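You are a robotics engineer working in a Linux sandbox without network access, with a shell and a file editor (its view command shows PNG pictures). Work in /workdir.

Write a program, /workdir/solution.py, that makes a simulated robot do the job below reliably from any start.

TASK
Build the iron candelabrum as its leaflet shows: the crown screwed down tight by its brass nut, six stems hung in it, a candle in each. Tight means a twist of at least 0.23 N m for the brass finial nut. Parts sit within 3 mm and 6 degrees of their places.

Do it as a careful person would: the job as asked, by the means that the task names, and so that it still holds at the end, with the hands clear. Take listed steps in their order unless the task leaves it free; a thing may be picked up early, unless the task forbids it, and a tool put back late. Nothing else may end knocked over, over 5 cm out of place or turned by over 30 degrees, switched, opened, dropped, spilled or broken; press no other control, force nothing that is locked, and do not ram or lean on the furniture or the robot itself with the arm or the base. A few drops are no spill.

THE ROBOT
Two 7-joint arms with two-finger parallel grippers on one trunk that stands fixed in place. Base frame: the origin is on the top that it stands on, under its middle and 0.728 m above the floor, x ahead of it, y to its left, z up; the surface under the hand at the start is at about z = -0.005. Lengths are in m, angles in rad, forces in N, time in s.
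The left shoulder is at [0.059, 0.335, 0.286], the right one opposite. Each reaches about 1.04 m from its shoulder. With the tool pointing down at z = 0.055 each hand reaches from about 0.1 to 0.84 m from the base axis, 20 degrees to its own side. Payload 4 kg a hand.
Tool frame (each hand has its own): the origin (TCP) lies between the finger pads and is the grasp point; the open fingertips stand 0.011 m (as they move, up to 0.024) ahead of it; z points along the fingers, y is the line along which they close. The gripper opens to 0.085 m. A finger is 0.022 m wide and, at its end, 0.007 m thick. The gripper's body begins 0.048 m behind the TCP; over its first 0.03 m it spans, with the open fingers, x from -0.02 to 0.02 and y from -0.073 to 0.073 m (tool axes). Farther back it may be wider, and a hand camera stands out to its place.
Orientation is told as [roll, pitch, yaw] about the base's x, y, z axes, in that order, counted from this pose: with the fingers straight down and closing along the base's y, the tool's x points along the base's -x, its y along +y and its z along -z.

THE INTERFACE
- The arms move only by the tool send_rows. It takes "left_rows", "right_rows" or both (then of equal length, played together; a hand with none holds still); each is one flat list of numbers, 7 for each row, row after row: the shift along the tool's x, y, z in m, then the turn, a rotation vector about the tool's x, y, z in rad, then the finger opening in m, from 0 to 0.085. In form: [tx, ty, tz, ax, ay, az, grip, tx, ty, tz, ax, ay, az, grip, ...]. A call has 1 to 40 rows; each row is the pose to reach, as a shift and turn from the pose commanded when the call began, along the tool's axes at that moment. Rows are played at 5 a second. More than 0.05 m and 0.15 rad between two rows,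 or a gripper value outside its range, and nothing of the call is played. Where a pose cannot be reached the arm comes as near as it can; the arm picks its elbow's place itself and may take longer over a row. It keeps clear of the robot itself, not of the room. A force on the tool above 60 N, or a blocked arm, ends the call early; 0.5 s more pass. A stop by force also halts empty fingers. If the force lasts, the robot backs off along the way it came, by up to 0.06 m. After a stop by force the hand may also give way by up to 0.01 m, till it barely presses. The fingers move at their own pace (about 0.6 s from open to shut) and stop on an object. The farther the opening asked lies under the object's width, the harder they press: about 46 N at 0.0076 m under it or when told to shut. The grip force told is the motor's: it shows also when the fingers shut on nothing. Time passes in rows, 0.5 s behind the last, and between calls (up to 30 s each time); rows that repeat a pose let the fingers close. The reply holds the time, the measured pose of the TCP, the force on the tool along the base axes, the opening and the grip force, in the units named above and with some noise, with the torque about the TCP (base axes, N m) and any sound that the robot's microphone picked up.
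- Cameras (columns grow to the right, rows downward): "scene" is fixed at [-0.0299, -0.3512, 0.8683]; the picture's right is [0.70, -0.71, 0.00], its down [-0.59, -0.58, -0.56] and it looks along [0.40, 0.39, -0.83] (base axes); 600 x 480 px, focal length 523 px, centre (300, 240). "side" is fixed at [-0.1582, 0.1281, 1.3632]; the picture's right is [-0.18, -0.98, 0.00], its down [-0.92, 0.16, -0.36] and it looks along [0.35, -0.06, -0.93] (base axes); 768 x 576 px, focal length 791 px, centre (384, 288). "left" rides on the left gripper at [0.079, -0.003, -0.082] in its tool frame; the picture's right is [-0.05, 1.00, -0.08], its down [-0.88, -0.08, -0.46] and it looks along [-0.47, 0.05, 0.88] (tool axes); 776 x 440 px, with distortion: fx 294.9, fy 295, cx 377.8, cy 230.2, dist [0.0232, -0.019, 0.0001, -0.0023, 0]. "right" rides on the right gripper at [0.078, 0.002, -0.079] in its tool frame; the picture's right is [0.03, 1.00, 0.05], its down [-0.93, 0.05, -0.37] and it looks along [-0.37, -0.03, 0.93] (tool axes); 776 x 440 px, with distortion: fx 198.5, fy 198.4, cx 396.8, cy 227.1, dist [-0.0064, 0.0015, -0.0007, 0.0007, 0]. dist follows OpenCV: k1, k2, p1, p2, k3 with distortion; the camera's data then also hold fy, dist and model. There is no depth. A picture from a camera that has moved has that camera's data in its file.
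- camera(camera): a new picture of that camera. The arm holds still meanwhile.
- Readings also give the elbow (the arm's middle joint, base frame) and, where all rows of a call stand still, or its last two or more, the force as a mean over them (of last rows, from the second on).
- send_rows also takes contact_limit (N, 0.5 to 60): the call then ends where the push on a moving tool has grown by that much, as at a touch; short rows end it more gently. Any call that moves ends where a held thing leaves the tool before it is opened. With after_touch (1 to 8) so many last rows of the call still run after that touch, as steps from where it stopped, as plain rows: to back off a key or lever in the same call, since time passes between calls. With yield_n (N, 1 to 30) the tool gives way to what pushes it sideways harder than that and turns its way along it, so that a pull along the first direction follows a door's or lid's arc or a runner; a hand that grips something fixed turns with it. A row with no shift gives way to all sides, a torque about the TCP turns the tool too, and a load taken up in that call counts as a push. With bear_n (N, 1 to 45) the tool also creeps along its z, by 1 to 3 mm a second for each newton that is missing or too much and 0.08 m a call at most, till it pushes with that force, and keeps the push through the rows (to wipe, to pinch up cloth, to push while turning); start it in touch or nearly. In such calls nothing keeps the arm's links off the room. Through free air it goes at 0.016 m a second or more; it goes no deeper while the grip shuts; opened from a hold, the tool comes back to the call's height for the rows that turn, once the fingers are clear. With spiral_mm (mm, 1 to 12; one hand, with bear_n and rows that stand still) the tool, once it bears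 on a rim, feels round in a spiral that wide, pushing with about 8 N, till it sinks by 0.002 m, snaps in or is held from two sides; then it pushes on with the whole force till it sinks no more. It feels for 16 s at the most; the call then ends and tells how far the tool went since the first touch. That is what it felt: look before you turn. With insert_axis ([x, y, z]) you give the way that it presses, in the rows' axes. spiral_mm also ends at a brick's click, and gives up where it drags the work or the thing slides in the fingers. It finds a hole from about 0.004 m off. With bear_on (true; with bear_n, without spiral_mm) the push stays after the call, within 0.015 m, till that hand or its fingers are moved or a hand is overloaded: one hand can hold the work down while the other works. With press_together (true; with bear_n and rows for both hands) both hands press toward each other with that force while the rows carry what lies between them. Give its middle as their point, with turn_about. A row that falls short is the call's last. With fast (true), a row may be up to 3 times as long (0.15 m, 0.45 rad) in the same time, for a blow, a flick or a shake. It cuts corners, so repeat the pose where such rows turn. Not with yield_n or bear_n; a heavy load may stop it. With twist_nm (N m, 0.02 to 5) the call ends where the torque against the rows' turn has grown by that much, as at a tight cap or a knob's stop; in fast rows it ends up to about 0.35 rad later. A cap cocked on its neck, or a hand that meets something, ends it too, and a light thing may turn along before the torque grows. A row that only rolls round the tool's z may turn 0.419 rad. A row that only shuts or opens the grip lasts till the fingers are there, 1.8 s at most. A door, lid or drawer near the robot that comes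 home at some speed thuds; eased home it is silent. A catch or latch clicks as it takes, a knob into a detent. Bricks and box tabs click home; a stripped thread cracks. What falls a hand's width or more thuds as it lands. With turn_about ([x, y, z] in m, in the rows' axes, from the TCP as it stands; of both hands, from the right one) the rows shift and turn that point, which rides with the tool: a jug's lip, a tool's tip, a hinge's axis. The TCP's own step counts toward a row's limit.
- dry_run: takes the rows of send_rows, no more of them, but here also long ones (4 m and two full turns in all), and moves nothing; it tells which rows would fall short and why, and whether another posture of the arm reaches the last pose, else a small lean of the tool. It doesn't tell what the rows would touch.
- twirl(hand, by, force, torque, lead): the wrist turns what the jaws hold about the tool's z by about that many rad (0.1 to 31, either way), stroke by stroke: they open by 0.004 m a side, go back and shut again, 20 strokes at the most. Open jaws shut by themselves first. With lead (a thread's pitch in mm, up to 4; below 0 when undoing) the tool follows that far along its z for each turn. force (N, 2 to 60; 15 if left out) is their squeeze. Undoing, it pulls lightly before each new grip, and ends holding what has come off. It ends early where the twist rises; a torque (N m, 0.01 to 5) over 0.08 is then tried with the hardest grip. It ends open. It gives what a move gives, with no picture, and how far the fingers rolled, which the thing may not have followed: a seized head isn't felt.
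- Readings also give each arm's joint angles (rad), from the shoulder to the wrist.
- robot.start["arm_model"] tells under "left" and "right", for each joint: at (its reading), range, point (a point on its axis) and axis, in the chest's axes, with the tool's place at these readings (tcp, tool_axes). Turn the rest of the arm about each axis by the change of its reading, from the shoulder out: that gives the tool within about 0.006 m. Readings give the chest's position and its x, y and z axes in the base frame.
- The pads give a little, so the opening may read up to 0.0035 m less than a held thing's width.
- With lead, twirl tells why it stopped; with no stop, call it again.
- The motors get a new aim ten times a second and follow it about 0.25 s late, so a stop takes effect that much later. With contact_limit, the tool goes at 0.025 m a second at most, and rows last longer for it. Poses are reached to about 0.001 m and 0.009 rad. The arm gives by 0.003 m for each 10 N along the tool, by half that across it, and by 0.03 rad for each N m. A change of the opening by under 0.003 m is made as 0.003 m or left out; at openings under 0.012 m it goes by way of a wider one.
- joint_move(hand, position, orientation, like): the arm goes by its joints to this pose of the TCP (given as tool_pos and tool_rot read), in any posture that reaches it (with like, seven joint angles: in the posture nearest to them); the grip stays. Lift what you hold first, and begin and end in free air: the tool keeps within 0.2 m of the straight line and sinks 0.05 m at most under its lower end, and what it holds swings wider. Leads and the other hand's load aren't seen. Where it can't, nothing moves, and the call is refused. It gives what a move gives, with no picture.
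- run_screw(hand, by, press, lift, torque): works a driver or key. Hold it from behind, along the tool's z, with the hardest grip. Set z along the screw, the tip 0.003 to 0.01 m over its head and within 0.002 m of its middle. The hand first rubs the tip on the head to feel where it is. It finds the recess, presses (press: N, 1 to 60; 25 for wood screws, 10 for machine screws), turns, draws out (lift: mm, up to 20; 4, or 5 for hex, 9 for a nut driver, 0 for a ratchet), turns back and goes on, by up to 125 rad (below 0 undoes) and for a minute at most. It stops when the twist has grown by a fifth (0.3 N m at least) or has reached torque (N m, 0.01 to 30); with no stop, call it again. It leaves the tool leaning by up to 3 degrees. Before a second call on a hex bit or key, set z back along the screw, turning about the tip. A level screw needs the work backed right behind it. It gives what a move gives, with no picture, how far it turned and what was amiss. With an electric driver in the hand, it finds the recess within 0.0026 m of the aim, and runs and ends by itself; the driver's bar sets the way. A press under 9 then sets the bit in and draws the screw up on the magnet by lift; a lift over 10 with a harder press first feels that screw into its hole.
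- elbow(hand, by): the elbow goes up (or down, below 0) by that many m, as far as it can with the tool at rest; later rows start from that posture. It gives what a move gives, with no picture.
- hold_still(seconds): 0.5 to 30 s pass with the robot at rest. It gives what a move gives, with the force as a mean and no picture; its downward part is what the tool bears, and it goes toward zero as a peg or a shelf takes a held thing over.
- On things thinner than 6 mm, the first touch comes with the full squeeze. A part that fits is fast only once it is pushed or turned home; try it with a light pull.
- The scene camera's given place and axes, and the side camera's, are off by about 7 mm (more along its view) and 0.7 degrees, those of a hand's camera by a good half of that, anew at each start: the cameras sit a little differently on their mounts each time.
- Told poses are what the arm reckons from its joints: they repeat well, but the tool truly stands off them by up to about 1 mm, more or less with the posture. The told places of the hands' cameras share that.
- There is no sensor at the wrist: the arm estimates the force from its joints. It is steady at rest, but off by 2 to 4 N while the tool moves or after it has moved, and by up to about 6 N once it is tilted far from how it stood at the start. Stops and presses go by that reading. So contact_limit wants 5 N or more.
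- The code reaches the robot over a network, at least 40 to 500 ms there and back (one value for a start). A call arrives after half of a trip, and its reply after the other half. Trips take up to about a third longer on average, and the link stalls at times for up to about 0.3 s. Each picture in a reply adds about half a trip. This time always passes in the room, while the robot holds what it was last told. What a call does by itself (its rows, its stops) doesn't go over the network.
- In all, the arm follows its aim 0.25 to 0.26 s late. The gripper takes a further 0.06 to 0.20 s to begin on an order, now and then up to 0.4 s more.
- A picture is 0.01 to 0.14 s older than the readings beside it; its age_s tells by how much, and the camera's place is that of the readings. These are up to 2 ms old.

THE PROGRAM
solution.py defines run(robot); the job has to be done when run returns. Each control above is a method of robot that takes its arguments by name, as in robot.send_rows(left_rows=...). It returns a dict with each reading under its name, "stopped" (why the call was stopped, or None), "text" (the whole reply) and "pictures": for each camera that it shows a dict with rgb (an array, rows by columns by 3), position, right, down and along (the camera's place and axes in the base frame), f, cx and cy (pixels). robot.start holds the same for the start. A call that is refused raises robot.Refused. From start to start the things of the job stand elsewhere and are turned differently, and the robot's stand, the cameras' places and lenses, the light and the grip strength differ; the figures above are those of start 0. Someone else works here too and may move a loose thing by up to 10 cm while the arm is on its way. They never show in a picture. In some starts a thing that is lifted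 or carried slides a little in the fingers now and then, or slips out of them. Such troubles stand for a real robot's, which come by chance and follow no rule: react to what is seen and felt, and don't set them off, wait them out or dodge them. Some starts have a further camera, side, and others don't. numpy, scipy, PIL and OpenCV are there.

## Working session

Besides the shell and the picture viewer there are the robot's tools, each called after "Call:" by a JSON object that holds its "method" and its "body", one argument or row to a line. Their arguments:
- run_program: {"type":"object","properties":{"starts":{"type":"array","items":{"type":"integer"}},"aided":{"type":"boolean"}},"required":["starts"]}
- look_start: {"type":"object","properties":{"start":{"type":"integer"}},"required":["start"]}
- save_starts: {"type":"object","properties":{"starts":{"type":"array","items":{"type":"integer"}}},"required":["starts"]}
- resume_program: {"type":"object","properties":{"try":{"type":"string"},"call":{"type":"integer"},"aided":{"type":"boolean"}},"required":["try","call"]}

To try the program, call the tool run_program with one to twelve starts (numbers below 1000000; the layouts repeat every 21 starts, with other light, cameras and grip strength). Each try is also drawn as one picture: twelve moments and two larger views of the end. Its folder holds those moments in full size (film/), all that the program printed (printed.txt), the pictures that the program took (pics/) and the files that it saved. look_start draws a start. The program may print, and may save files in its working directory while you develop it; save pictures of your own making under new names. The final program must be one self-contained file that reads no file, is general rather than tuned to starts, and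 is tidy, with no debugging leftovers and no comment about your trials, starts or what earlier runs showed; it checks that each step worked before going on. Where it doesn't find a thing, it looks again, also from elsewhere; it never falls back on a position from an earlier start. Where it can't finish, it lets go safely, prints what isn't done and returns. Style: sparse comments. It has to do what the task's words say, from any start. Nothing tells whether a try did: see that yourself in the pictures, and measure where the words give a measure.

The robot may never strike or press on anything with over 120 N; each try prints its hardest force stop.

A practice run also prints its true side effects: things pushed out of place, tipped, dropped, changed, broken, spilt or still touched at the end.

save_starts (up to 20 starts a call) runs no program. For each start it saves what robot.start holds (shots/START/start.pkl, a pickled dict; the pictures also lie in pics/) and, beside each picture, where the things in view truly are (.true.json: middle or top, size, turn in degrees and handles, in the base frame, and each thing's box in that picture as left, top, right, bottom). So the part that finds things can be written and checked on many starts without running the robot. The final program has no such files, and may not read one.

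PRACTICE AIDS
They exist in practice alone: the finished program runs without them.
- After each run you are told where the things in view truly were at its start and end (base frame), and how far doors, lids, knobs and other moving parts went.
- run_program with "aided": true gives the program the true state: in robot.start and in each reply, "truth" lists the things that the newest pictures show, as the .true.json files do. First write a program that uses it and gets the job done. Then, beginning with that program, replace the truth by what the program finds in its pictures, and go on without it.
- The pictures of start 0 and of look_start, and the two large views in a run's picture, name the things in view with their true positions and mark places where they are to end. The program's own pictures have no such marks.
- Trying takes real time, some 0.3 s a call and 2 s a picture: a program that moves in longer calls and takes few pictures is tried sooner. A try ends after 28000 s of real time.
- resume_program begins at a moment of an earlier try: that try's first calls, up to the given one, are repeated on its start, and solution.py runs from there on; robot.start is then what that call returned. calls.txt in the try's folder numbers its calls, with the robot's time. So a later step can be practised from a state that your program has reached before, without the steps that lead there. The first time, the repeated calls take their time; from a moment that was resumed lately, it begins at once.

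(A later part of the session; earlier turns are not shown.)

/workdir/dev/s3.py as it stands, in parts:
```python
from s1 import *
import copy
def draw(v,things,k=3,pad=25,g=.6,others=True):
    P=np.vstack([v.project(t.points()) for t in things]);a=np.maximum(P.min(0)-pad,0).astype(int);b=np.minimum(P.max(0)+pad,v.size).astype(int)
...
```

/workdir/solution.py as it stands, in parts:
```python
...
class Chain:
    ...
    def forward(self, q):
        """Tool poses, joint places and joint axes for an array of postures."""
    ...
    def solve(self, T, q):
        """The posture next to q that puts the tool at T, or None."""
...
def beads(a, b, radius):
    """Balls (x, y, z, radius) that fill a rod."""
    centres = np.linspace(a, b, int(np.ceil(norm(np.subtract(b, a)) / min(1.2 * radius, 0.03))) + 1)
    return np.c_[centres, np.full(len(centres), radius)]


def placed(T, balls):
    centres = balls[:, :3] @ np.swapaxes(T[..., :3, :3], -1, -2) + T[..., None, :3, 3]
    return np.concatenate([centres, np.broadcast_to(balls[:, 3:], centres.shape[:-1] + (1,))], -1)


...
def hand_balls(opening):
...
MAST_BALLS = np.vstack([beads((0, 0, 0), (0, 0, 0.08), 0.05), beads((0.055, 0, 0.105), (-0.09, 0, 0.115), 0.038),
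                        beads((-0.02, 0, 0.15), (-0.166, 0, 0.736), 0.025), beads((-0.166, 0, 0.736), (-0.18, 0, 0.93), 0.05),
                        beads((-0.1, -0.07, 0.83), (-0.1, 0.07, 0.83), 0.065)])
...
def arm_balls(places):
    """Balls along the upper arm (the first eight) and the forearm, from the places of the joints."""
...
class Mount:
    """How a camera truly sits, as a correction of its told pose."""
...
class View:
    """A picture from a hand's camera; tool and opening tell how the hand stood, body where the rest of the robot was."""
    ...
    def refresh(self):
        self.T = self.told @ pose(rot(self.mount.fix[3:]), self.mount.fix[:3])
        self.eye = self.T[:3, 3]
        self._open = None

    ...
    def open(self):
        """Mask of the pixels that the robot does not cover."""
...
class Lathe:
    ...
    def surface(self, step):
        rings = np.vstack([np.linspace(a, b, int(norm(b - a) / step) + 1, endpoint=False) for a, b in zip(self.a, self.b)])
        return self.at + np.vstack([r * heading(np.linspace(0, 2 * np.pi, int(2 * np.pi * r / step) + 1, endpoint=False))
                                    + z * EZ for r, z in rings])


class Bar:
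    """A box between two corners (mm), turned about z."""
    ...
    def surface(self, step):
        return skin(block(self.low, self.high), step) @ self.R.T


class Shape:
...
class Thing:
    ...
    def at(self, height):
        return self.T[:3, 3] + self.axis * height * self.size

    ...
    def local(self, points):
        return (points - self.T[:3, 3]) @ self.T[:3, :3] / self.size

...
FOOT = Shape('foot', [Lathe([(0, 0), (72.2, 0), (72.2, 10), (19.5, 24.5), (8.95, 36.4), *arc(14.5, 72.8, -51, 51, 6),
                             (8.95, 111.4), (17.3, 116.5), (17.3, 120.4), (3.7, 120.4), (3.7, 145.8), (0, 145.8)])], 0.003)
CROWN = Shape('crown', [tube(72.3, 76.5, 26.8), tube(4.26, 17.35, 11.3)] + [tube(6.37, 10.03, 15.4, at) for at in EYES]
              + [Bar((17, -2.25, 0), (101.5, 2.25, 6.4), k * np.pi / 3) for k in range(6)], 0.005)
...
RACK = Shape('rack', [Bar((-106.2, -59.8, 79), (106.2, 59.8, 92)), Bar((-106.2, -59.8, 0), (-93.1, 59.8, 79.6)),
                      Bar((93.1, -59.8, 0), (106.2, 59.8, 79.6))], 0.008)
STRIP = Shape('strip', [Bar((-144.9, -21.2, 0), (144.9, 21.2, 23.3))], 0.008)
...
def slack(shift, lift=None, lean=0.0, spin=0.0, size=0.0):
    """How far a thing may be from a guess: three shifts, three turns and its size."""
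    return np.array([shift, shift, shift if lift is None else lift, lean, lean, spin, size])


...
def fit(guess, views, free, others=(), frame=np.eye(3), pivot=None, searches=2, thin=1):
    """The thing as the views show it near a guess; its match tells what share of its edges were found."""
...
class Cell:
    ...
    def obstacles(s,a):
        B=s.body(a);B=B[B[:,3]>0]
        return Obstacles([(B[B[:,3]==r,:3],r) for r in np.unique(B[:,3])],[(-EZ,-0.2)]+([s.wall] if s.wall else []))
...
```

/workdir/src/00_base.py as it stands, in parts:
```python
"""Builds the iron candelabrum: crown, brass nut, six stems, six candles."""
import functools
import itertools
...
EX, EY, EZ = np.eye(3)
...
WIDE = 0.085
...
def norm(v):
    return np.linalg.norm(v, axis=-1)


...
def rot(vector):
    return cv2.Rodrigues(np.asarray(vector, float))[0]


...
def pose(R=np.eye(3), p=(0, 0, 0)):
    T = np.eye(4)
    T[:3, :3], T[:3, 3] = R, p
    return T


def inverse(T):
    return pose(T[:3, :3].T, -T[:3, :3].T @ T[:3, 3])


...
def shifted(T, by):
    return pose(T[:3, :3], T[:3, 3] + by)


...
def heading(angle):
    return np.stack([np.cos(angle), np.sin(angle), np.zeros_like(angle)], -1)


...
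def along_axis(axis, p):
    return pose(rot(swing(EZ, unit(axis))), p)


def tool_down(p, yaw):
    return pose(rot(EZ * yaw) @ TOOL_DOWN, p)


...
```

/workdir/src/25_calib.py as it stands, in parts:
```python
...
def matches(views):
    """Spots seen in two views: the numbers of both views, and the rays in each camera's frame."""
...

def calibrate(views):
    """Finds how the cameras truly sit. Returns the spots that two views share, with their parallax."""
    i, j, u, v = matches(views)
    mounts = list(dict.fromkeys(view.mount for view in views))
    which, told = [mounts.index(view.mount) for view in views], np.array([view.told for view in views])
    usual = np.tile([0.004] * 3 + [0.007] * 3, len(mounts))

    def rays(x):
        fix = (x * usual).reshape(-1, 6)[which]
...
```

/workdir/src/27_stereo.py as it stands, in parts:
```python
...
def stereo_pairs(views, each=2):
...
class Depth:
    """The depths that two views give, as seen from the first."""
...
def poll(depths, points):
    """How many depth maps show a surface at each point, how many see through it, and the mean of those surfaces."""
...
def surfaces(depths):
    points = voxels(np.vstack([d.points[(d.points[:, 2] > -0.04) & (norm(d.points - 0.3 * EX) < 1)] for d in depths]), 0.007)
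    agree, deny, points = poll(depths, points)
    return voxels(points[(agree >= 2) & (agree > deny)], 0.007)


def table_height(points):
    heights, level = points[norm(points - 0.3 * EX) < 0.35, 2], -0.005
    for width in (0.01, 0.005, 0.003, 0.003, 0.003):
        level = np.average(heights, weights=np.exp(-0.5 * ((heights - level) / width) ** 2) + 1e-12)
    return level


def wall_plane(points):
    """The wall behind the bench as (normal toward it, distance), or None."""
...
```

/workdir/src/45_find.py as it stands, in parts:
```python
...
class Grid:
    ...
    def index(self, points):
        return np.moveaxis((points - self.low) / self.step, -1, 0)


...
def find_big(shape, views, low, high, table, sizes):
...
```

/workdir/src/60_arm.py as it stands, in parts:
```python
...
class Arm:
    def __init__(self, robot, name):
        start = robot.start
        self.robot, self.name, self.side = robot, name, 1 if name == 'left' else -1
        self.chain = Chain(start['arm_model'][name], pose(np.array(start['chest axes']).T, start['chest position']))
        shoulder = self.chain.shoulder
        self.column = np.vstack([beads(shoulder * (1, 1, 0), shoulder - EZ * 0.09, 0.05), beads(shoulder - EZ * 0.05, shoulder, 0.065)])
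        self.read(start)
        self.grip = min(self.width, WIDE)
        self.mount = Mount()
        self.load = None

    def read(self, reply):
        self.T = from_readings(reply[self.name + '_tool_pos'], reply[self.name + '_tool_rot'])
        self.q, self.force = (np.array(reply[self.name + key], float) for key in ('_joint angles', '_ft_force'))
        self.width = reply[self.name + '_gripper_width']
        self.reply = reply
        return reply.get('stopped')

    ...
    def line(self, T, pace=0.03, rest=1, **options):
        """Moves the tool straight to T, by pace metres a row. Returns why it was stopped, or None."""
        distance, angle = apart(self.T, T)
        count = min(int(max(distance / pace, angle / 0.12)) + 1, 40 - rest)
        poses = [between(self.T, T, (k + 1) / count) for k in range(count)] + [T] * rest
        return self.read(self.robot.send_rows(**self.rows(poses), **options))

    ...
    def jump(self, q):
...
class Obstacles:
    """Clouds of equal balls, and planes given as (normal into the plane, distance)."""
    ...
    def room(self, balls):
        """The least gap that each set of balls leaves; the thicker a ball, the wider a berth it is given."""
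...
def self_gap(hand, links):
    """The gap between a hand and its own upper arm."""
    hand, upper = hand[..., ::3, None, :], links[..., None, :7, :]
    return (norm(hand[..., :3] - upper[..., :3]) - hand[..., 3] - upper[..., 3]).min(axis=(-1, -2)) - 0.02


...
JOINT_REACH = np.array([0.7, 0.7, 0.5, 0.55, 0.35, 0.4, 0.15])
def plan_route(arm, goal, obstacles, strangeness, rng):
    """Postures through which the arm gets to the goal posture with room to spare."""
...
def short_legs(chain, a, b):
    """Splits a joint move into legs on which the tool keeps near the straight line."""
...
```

View /workdir/v/a.png

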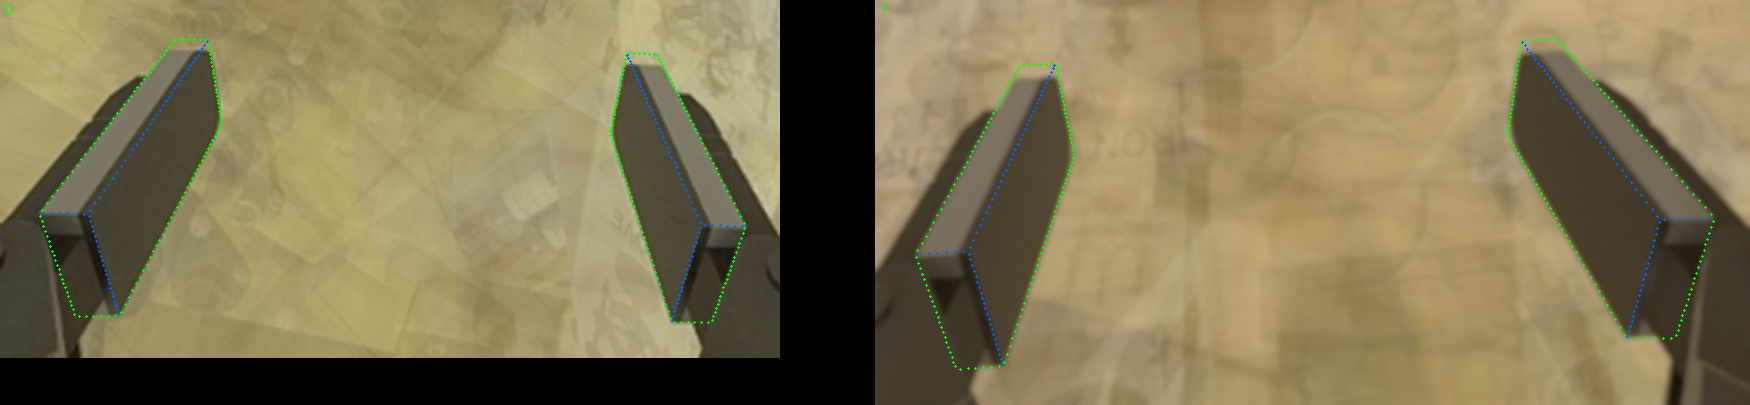

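```bash
cd /workdir && git mv src/25_calib.py src/42_calib.py 2>/dev/null || mv src/25_calib.py src/42_calib.py; mv src/27_stereo.py src/43_stereo.py; python3 - <<'EOF'
p='/workdir/src/42_calib.py';s=open(p).read()
s=s[:s.index('def calibrate')]+'''PADS = Shape('pads', [Bar((-11, y - 3.2, -25.9), (11, y + 3.2, 11.3)) for y in (-46, 46)], 0.0015)


def pad_shift(views):
    """How far the open pads show off their place in these views of one camera, in its frame; None if unclear."""
    mean = copy.copy(views[0])
    mean.rgb, mean.tool, mean.body = sum(view.rgb / np.float32(len(views)) for view in views), None, []
    mean.refresh()
    pads = fit(Thing(PADS, views[0].tool, 1), [mean], slack(0.0015))
    return (pads.T - views[0].tool)[:3, 3] @ mean.told[:3, :3] if pads.match > 0.45 else None


def calibrate(views):
    """Finds how the cameras truly sit, from views that were taken with open hands."""
    i, j, u, v = matches(views)
    mounts = list(dict.fromkeys(view.mount for view in views))
    which, told = [mounts.index(view.mount) for view in views], np.array([view.told for view in views])
    expected, doubt = np.zeros((len(mounts), 6)), np.tile([0.004] * 3 + [0.007] * 3, (len(mounts), 1))

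    def misses(x, scale):
        fix = x.reshape(-1, 6)[which]
        R = told[:, :3, :3] @ Rotation.from_rotvec(fix[:, 3:]).as_matrix()
        eyes = told[:, :3, 3] + np.einsum('nij,nj->ni', told[:, :3, :3], fix[:, :3])
        base, p, q = eyes[j] - eyes[i], np.einsum('nij,nj->ni', R[i], u), np.einsum('nij,nj->ni', R[j], v)
        miss = 1000 * np.sum(base * np.cross(p, q), 1) / np.hypot(norm(np.cross(base, p)), norm(np.cross(base, q)))
        return np.r_[np.sign(miss) * np.sqrt(np.log1p((miss / scale) ** 2)) * scale, (x - expected.ravel()) / doubt.ravel()]

    def adjust(scale):
        x = optimize.least_squares(misses, np.ravel([m.fix for m in mounts]), args=(scale,), x_scale=0.001, max_nfev=15).x
        for mount, fix in zip(mounts, x.reshape(-1, 6)):
            mount.fix = fix

    for scale in (10, 3, 1):
        adjust(scale)
    for k, mount in enumerate(mounts):
        shift = pad_shift([view for view in views if view.mount is mount])
        if shift is not None:
            expected[k, :3], doubt[k, :3] = mount.fix[:3] - shift, 0.0001
    adjust(1)
    for view in views:
        view.refresh()


'''
open(p,'w').write(s)
p='/workdir/src/00_base.py';s=open(p).read();s=s.replace('import functools','import copy\nimport functools');open(p,'w').write(s)
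EOF
cat > src/55_bench.py <<'EOF'
# ---------------------------------------------------------------- what is known of the workplace

AREA = (-0.15, -0.9), (0.85, 0.8)
TALLEST = 0.35


class Bench:
    def __init__(self):
        self.table, self.wall, self.size = 0.0, None, 1.0
        self.things = []
        self.depths = []
        self.surface = self.clutter = np.zeros((0, 3))
        self.cells = Grid(*AREA, 0.02)
        self.unseen = np.full(self.cells.points.shape[:2], TALLEST)

    def all(self, shape):
        return [thing for thing in self.things if thing.shape is shape]

    def the(self, shape):
        return next(iter(self.all(shape)), None)

    def chart(self, depths):
        """Notes the surfaces, and up to which height each cell of the top may hide something."""
        self.depths += depths
        self.surface = surfaces(self.depths)
        self.wall = wall_plane(self.surface) or self.wall
        space = Grid((*AREA[0], 0.03), (*AREA[1], TALLEST), 0.02).points
        agree, deny, _ = poll(self.depths, space.reshape(-1, 3))
        clear = ((deny >= 2) & (deny > agree)).reshape(space.shape[:3])
        self.unseen = ndimage.median_filter(np.where(clear, space[..., 2], TALLEST).min(axis=2), 3)
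        self.sift()

    def sift(self):
        """Keeps as clutter the surfaces that the table, the wall and the known things do not explain."""
        points = self.surface[self.surface[:, 2] > self.table + 0.018]
        if self.wall:
            points = points[points @ self.wall[0] < self.wall[1] - 0.025]
        away = np.ones(len(points))
        if self.things:
            away = spatial.cKDTree(np.vstack([t.points() for t in self.things])).query(points, distance_upper_bound=0.1)[0]
        points, away = points[away > 0.014], away[away > 0.014]
        cells = tuple(((points - points.min(axis=0, initial=0)) / 0.01).astype(int).T)
        filled = np.zeros([c.max(initial=0) + 1 for c in cells], bool)
        filled[cells] = True
        labels = ndimage.label(filled, np.ones((3, 3, 3)))[0][cells]
        self.clutter = points[np.bincount(labels, away > 0.04)[labels] >= 12]

    def strangeness(self, balls):
        """How deep each set of balls dips into space that was never seen."""
        heights = ndimage.map_coordinates(self.unseen, self.cells.index(balls[..., :2]), order=1, cval=TALLEST)
        return 100 * np.sum(np.clip(heights - 0.03 - balls[..., 2] + balls[..., 3], 0, 0.1) * (balls[..., 3] + 0.002), -1)


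EOF
cat > src/70_plan.py <<'EOF'
# ---------------------------------------------------------------- reaching

class Reach:
    """Where one arm can go while the other stays as it is, or rests."""

    def __init__(self, arm, bench, body, without=()):
        self.arm, self.bench = arm, bench
        points = [t.points() for t in bench.things if t not in without]
        clouds = [(np.vstack(points + [bench.clutter]), 0)] + [(body[body[:, 3] == r, :3], r) for r in np.unique(body[:, 3])]
        self.obstacles = Obstacles(clouds, [(-EZ, -bench.table)] + ([(bench.wall[0], bench.wall[1] - 0.01)] if bench.wall else []))
        self.room = self.obstacles.room

    def postures(self, T):
        """The postures for a tool pose in which the arm is clear, and how awkward each is."""
        chain = self.arm.chain
        q = chain.postures(T)
        if not len(q):
            return q, np.zeros(0)
        _, places, axes = chain.forward(q)
        links, margin = arm_balls(places), chain.margin(q)
        gap = np.minimum(self.room(links), self_gap(placed(T, hand_balls(WIDE)), links))
        cost = (30 * (Obstacles.AMPLE - gap) + 12 * np.sum(np.maximum(0.45 - margin, 0) ** 2, 1) + 1.5 * abs(axes[:, 3, 2])
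                + 8 * np.sum(np.maximum(0.6 - abs(q[:, [3, 5]]), 0) ** 2, 1) + 0.4 * abs(q[:, 2]) + 0.15 * abs(q[:, 4])
                + self.bench.strangeness(links))
        good = (gap > 0) & (margin.min(axis=1) > 0.08)
        return q[good], cost[good]

    def through(self, tools):
        """First and last postures with which the arm can run straight through these tool poses, and their costs."""
        first, cost = self.postures(tools[0])
        last = first
        for T in tools[1:]:
            following, more = self.postures(T) if len(first) else (first, cost)
            if not len(following):
                return following, following, more
            steps = abs(last[:, None] - following).max(axis=2)
            good, nearest = steps.min(axis=1) < 0.75, steps.argmin(axis=1)
            first, last, cost = first[good], following[nearest[good]], np.maximum(cost, more[nearest])[good]
        return first, last, cost


def travel_cost(a, b):
    step = abs(a - b)
    return 0.25 * step.max(axis=-1) + 0.2 * step @ JOINT_REACH


def lean(T):
    return np.arccos(np.clip(-T[..., 2, 2], -1, 1))


EOF
cat > src/80_look.py <<'EOF'
# ---------------------------------------------------------------- moving about and looking

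class Explorer:
    # Tool places (x, y to the hand's own side), yaw and forward pitch in degrees.
    NEAR_STOPS = (0.28, 0.20, 0, 22), (0.24, 0.30, 15, 20), (0.20, 0.22, 0, -15), (0.27, 0.15, 35, 0)
    FAR_STOPS = (0.38, 0.16, 100, -10), (0.44, 0.27, 180, -5), (0.40, 0.40, 180, -25), (0.32, 0.52, 210, -15)

    def __init__(self, robot):
        self.robot, self.bench, self.rng = robot, Bench(), np.random.default_rng(0)
        self.arms = [Arm(robot, 'left'), Arm(robot, 'right')]
        self.rest = {}

    def other(self, arm):
        return self.arms[arm is self.arms[0]]

    def body(self, arm, resting=False):
        """The rest of the robot as balls."""
        other = self.other(arm)
        T, places, _ = other.chain.forward(self.rest.get(other, other.q) if resting else other.q)
        hand = np.vstack([beads((0, 0, -0.03), (0, 0, -0.31), 0.065), beads((0.06, 0, -0.1), (0.05, 0, -0.16), 0.05)])
        return np.vstack([MAST_BALLS, arm.column, other.column, arm_balls(places), placed(T, hand)])

    def reach(self, arm, without=(), resting=True):
        return Reach(arm, self.bench, self.body(arm, resting), without)

    def is_resting(self, arm):
        return arm not in self.rest or abs(arm.q - self.rest[arm]).max() < 0.3

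    def travel(self, arm, T, q):
        """Takes the tool to T in a posture like q, after sending the other arm to rest."""
        if not self.is_resting(self.other(arm)):
            self.retire(self.other(arm))
        exact = arm.chain.solve(T, q)
        self.go(arm, q if exact is None else exact)

    def retire(self, arm):
        self.go(arm, self.rest[arm])

    def go(self, arm, goal):
        route = plan_route(arm, goal, self.reach(arm, resting=False).obstacles, self.bench.strangeness, self.rng)
        for a, b in zip(route, route[1:]):
            for q in short_legs(arm.chain, a, b):
                arm.jump(q)

    def snap(self, arm):
        picture = self.robot.camera(camera=arm.name)['pictures'][arm.name]
        return View(picture, arm.mount, arm.T, arm.width, np.vstack([self.body(arm), arm.links()]))

    def choices(self, arm, tools, costs):
        """For each free tool pose the best way to stand there: cost, arm, pose and posture."""
        reach, balls = self.reach(arm), placed(np.array(tools), arm.hand())
        gaps = reach.room(balls)
        costs = costs + 40 * (Obstacles.AMPLE - gaps) + 3 * self.bench.strangeness(balls) + 2 * (not self.is_resting(self.other(arm)))
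        found = []
        for k in np.argsort(costs):
            q, awkward = reach.postures(tools[k]) if gaps[k] > 0.01 and len(found) < 40 else ((), ())
            if len(q):
                total = costs[k] + awkward + travel_cost(arm.q, q)
                found.append((total.min(), arm, tools[k], q[total.argmin()]))
        return found

    def snap_from(self, choices):
        for _, arm, T, q in sorted(choices, key=lambda choice: choice[0])[:3]:
            try:
                self.travel(arm, T, q)
                return [self.snap(arm)]
            except Trouble as trouble:
                print(trouble)
        return []

    def look(self, target, azimuth, slant, distance, arms=None):
        """A picture of the target from about this side, slant from the vertical and distance, if there is one."""
        choices = []
        for arm in arms or self.arms:
            lens = arm.lens @ pose(rot(EX * 0.2))
            tools, costs = [], []
            for turn, share, more in itertools.product((0, -0.5, 0.5), (1, 0.6, 0.2), (0, 0.06, 0.14)):
                out = np.sin(slant * share) * heading(azimuth + turn) + np.cos(slant * share) * EZ
                for roll in np.arange(8) * np.pi / 4:
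                    tools.append(along_axis(-out, target + out * (distance + more)) @ pose(rot(EZ * roll)) @ inverse(lens))
                    costs.append(2 * abs(turn) + 4 * (1 - share) + 20 * more + 0.5 * lean(tools[-1]) ** 2)
            choices += self.choices(arm, tools, np.array(costs))
        return self.snap_from(choices)

    def look_round(self, target, slant, distance, count=5, arms=None):
        first = self.rng.uniform(0, 2 * np.pi)
        return [view for k in range(count) for view in self.look(target, first + 2 * np.pi * k / count, slant, distance, arms)]

    def tour(self, stops):
        views = []
        for (x, y, yaw, pitch), arm in itertools.product(stops, self.arms):
            place = np.array([x, y * arm.side, TALLEST + 0.06])
            if self.bench.wall:
                normal, distance = self.bench.wall
                place -= normal * max(0, place @ normal - distance + 0.18)
            ways = list(itertools.product((0, -20, 20, -40, 40), (1, 0.5, 0)))
            tools = [tool_down(place, np.radians(yaw + turn) * arm.side) @ pose(rot(-EY * np.radians(pitch * share))) for turn, share in ways]
            views += self.snap_from(self.choices(arm, tools, np.array([abs(turn) / 30 + 4 * (1 - share) for turn, share in ways])))
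        return views

    def choose_rest(self, arm):
        angles = np.radians([100, 125, 150, 75]) * arm.side
        tools = [tool_down(arm.chain.shoulder + 0.27 * heading(a) + 0.17 * EZ, a + np.pi) for a in angles]
        return min(self.choices(arm, tools, 2.0 * np.arange(len(tools))), key=lambda choice: choice[0])[3]

    def survey(self):
        """Calibrates the cameras, charts the bench and finds the big things on it."""
        bench = self.bench
        for arm in self.arms:
            arm.grip = WIDE
            arm.line(shifted(arm.T, EZ * (TALLEST + 0.05 - arm.T[2, 3])))
        views = self.tour(self.NEAR_STOPS)
        calibrate(views)
        bench.wall = wall_plane(surfaces([Depth(a, b) for a, b in stereo_pairs(views, 1)]))
        views += self.tour(self.FAR_STOPS)
        calibrate(views)
        bench.chart([Depth(a, b) for a, b in stereo_pairs(views)])
        bench.table = table_height(bench.surface)
        sizes = np.arange(0.88, 1.13, 0.03)
        for shape in (FOOT, CROWN, RACK, STRIP):
            bench.things.append(find_big(shape, views, *AREA, bench.table, sizes))
            sizes = [bench.things[0].size]
        bench.size = sizes[0]
        self.rest = {arm: self.choose_rest(arm) for arm in self.arms}
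        rack, strip = bench.the(RACK), bench.the(STRIP)
        front = rack.T[:3, 1] * np.sign(rack.local(strip.at(0))[1])
        for k in range(6):
            side = rot(EZ * (k + 0.5) * np.pi / 3) @ front
            views += self.look(rack.at(0.03) + 0.08 * side + 0.02 * front, np.arctan2(side[1], side[0]), 0.3, 0.32)
        return views


EOF
python3 - <<'EOF'
p='/workdir/src/60_arm.py';s=open(p).read()
s=s.replace("        self.mount = Mount()\n","        self.mount = Mount()\n        self.lens = inverse(self.T) @ View(start['pictures'][name], self.mount).told\n");open(p,'w').write(s)
EOF
cat > dev/e7.py <<'EOF'
import pickle,time,resource
def run(robot):
    raw=[];c=Explorer(robot);print(time.ctime())
    def snap(a):
        r=robot.camera(camera=a.name);args=(a.T,a.width,np.vstack([c.body(a),a.links()]))
        raw.append((a.name,{k:v for k,v in r['pictures'][a.name].items() if k!='rgb'},args,r.get('truth')))
        print(a.name,a.reply['t'],round(time.process_time(),1),a.q.round(2),a.T[:3,3].round(2))
        return View(r['pictures'][a.name],a.mount,*args)
    c.snap=snap
    c.survey();print('##',[round(t.match,2) for t in c.bench.things],c.bench.wall)
    pickle.dump(raw,open('raw.pkl','wb'));print(time.ctime(),time.process_time(),resource.getrusage(0).ru_maxrss/1e3,' '*4000)
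EOF
cat > dev/fake.py <<'EOF'
"kinematic stand-in for a dry test of the survey"
from load import *
exec(open('/workdir/dev/e7.py').read())
class Fake:
    class Refused(Exception): pass
    def __init__(s,n): s.start=pickle.load(open(f'/workdir/shots/{n}/start.pkl','rb'));s.r=dict(s.start,text='')
    def send_rows(s,**k): return s.r
    def joint_move(s,hand,position,orientation,like):
        s.r['t']+=abs(np.array(like)-s.r[hand+'_joint angles']).max()/.33+.7;s.r['t']=round(s.r['t'],1)
        s.r.update({hand+'_tool_pos':position,hand+'_tool_rot':orientation,hand+'_joint angles':like});return s.r
    def camera(s,camera): return s.start
V=survey(int(sys.argv[1]),False)[0];t_=Explorer.tour
Explorer.tour=lambda s,st:(t_(s,st),V[:8] if st is s.NEAR_STOPS else V[8:16])[1]
os.chdir('/tmp');run(Fake(int(sys.argv[1])))
EOF
cat src/*.py dev/e7.py > solution.py; cd dev;  python3 fake.py 10 | cut -c1-150 | tail -10; python3 fake.py 22 | cut -c1-150 | tail -9
```

```text
left 57.5 4.9 [-0.67 -0.17  0.    1.71 -0.04  1.34  0.15] [0.32 0.52 0.41]
right 59.9 5.0 [ 0.26 -0.69  0.01  1.94  0.19  1.7  -0.73] [ 0.16 -0.36  0.41]
right 69.6 17.3 [ 1.66 -0.28  0.01  2.26  0.11  1.17  0.91] [ 0.08 -0.16  0.26]
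right 76.0 17.6 [ 1.32 -0.6   0.01  2.2   0.07  1.47  2.58] [ 0.11 -0.24  0.32]
right 92.1 17.9 [ 0.28 -0.15  0.    2.18 -0.12  1.19 -2.07] [ 0.24 -0.24  0.25]
right 94.1 18.2 [ 0.64  0.27  0.    1.78 -0.04  1.33 -1.93] [ 0.31 -0.13  0.25]
right 97.1 18.4 [ 1.15  0.23  0.    1.8   0.07  1.28 -1.17] [ 0.21 -0.04  0.25]
right 103.9 18.7 [1.22 0.08 0.   1.95 0.   1.25 0.84] [ 0.15 -0.07  0.26]
## [0.74, 0.6, 0.62, 0.65] (array([ 0.7193, -0.6947,  0.    ]), np.float64(0.5450000000000002))
Tue Jan  5 10:53:42 2027 18.718353272 223.228                                                                                                         
right 56.7 4.7 [-0.75 -0.25  0.    1.77 -0.06  1.36  0.24] [ 0.28 -0.51  0.41]
right 66.2 17.0 [-0.68  0.01  0.    2.06 -0.    0.87 -1.35] [ 0.33 -0.54  0.25]
right 68.6 17.3 [-0.67  0.39  0.    1.55 -0.04  1.17 -0.8 ] [ 0.43 -0.61  0.25]
right 70.2 17.5 [-0.36  0.56  0.    1.28  0.1   1.34 -0.61] [ 0.53 -0.54  0.25]
right 72.0 17.7 [-0.01  0.38  0.    1.62  0.27  1.13 -0.51] [ 0.51 -0.41  0.25]
right 77.5 18.0 [-0.19  0.01  0.    2.07  0.02  0.89  1.08] [ 0.39 -0.4   0.25]
right 82.9 18.3 [-0.98 -0.04  0.    2.18 -0.37  1.01  2.62] [ 0.28 -0.49  0.24]
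## [0.8, 0.65, 0.59, 0.71] (array([0.9976, 0.0698, 0.    ]), np.float64(0.7550000000000003))
Tue Jan  5 10:53:56 2027 18.294652991 222.676                                                                                                         
```

```bash
cd /workdir && tail -3 solution.py | cut -c1-100; (nohup sh -c 'for i in $(seq 1 200); do echo $(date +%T) $(pgrep -fc "solution|runner|link") $(free -m | awk "/Mem/{print \$3}") $(cat /sys/fs/cgroup/memory.current 2>/dev/null); sleep 5; done' > /tmp/mem.log 2>&1 &) ; cat /sys/fs/cgroup/memory.max; df -h /workdir | tail -1
```

```text
    c.snap=snap
    c.survey();print('##',[round(t.match,2) for t in c.bench.things],c.bench.wall)
    pickle.dump(raw,open('raw.pkl','wb'));print(time.ctime(),time.process_time(),resource.getrusage(
/dev/vda        252G  1.8G   80G   3% /cat: /sys/fs/cgroup/memory.max: No such file or directory
```

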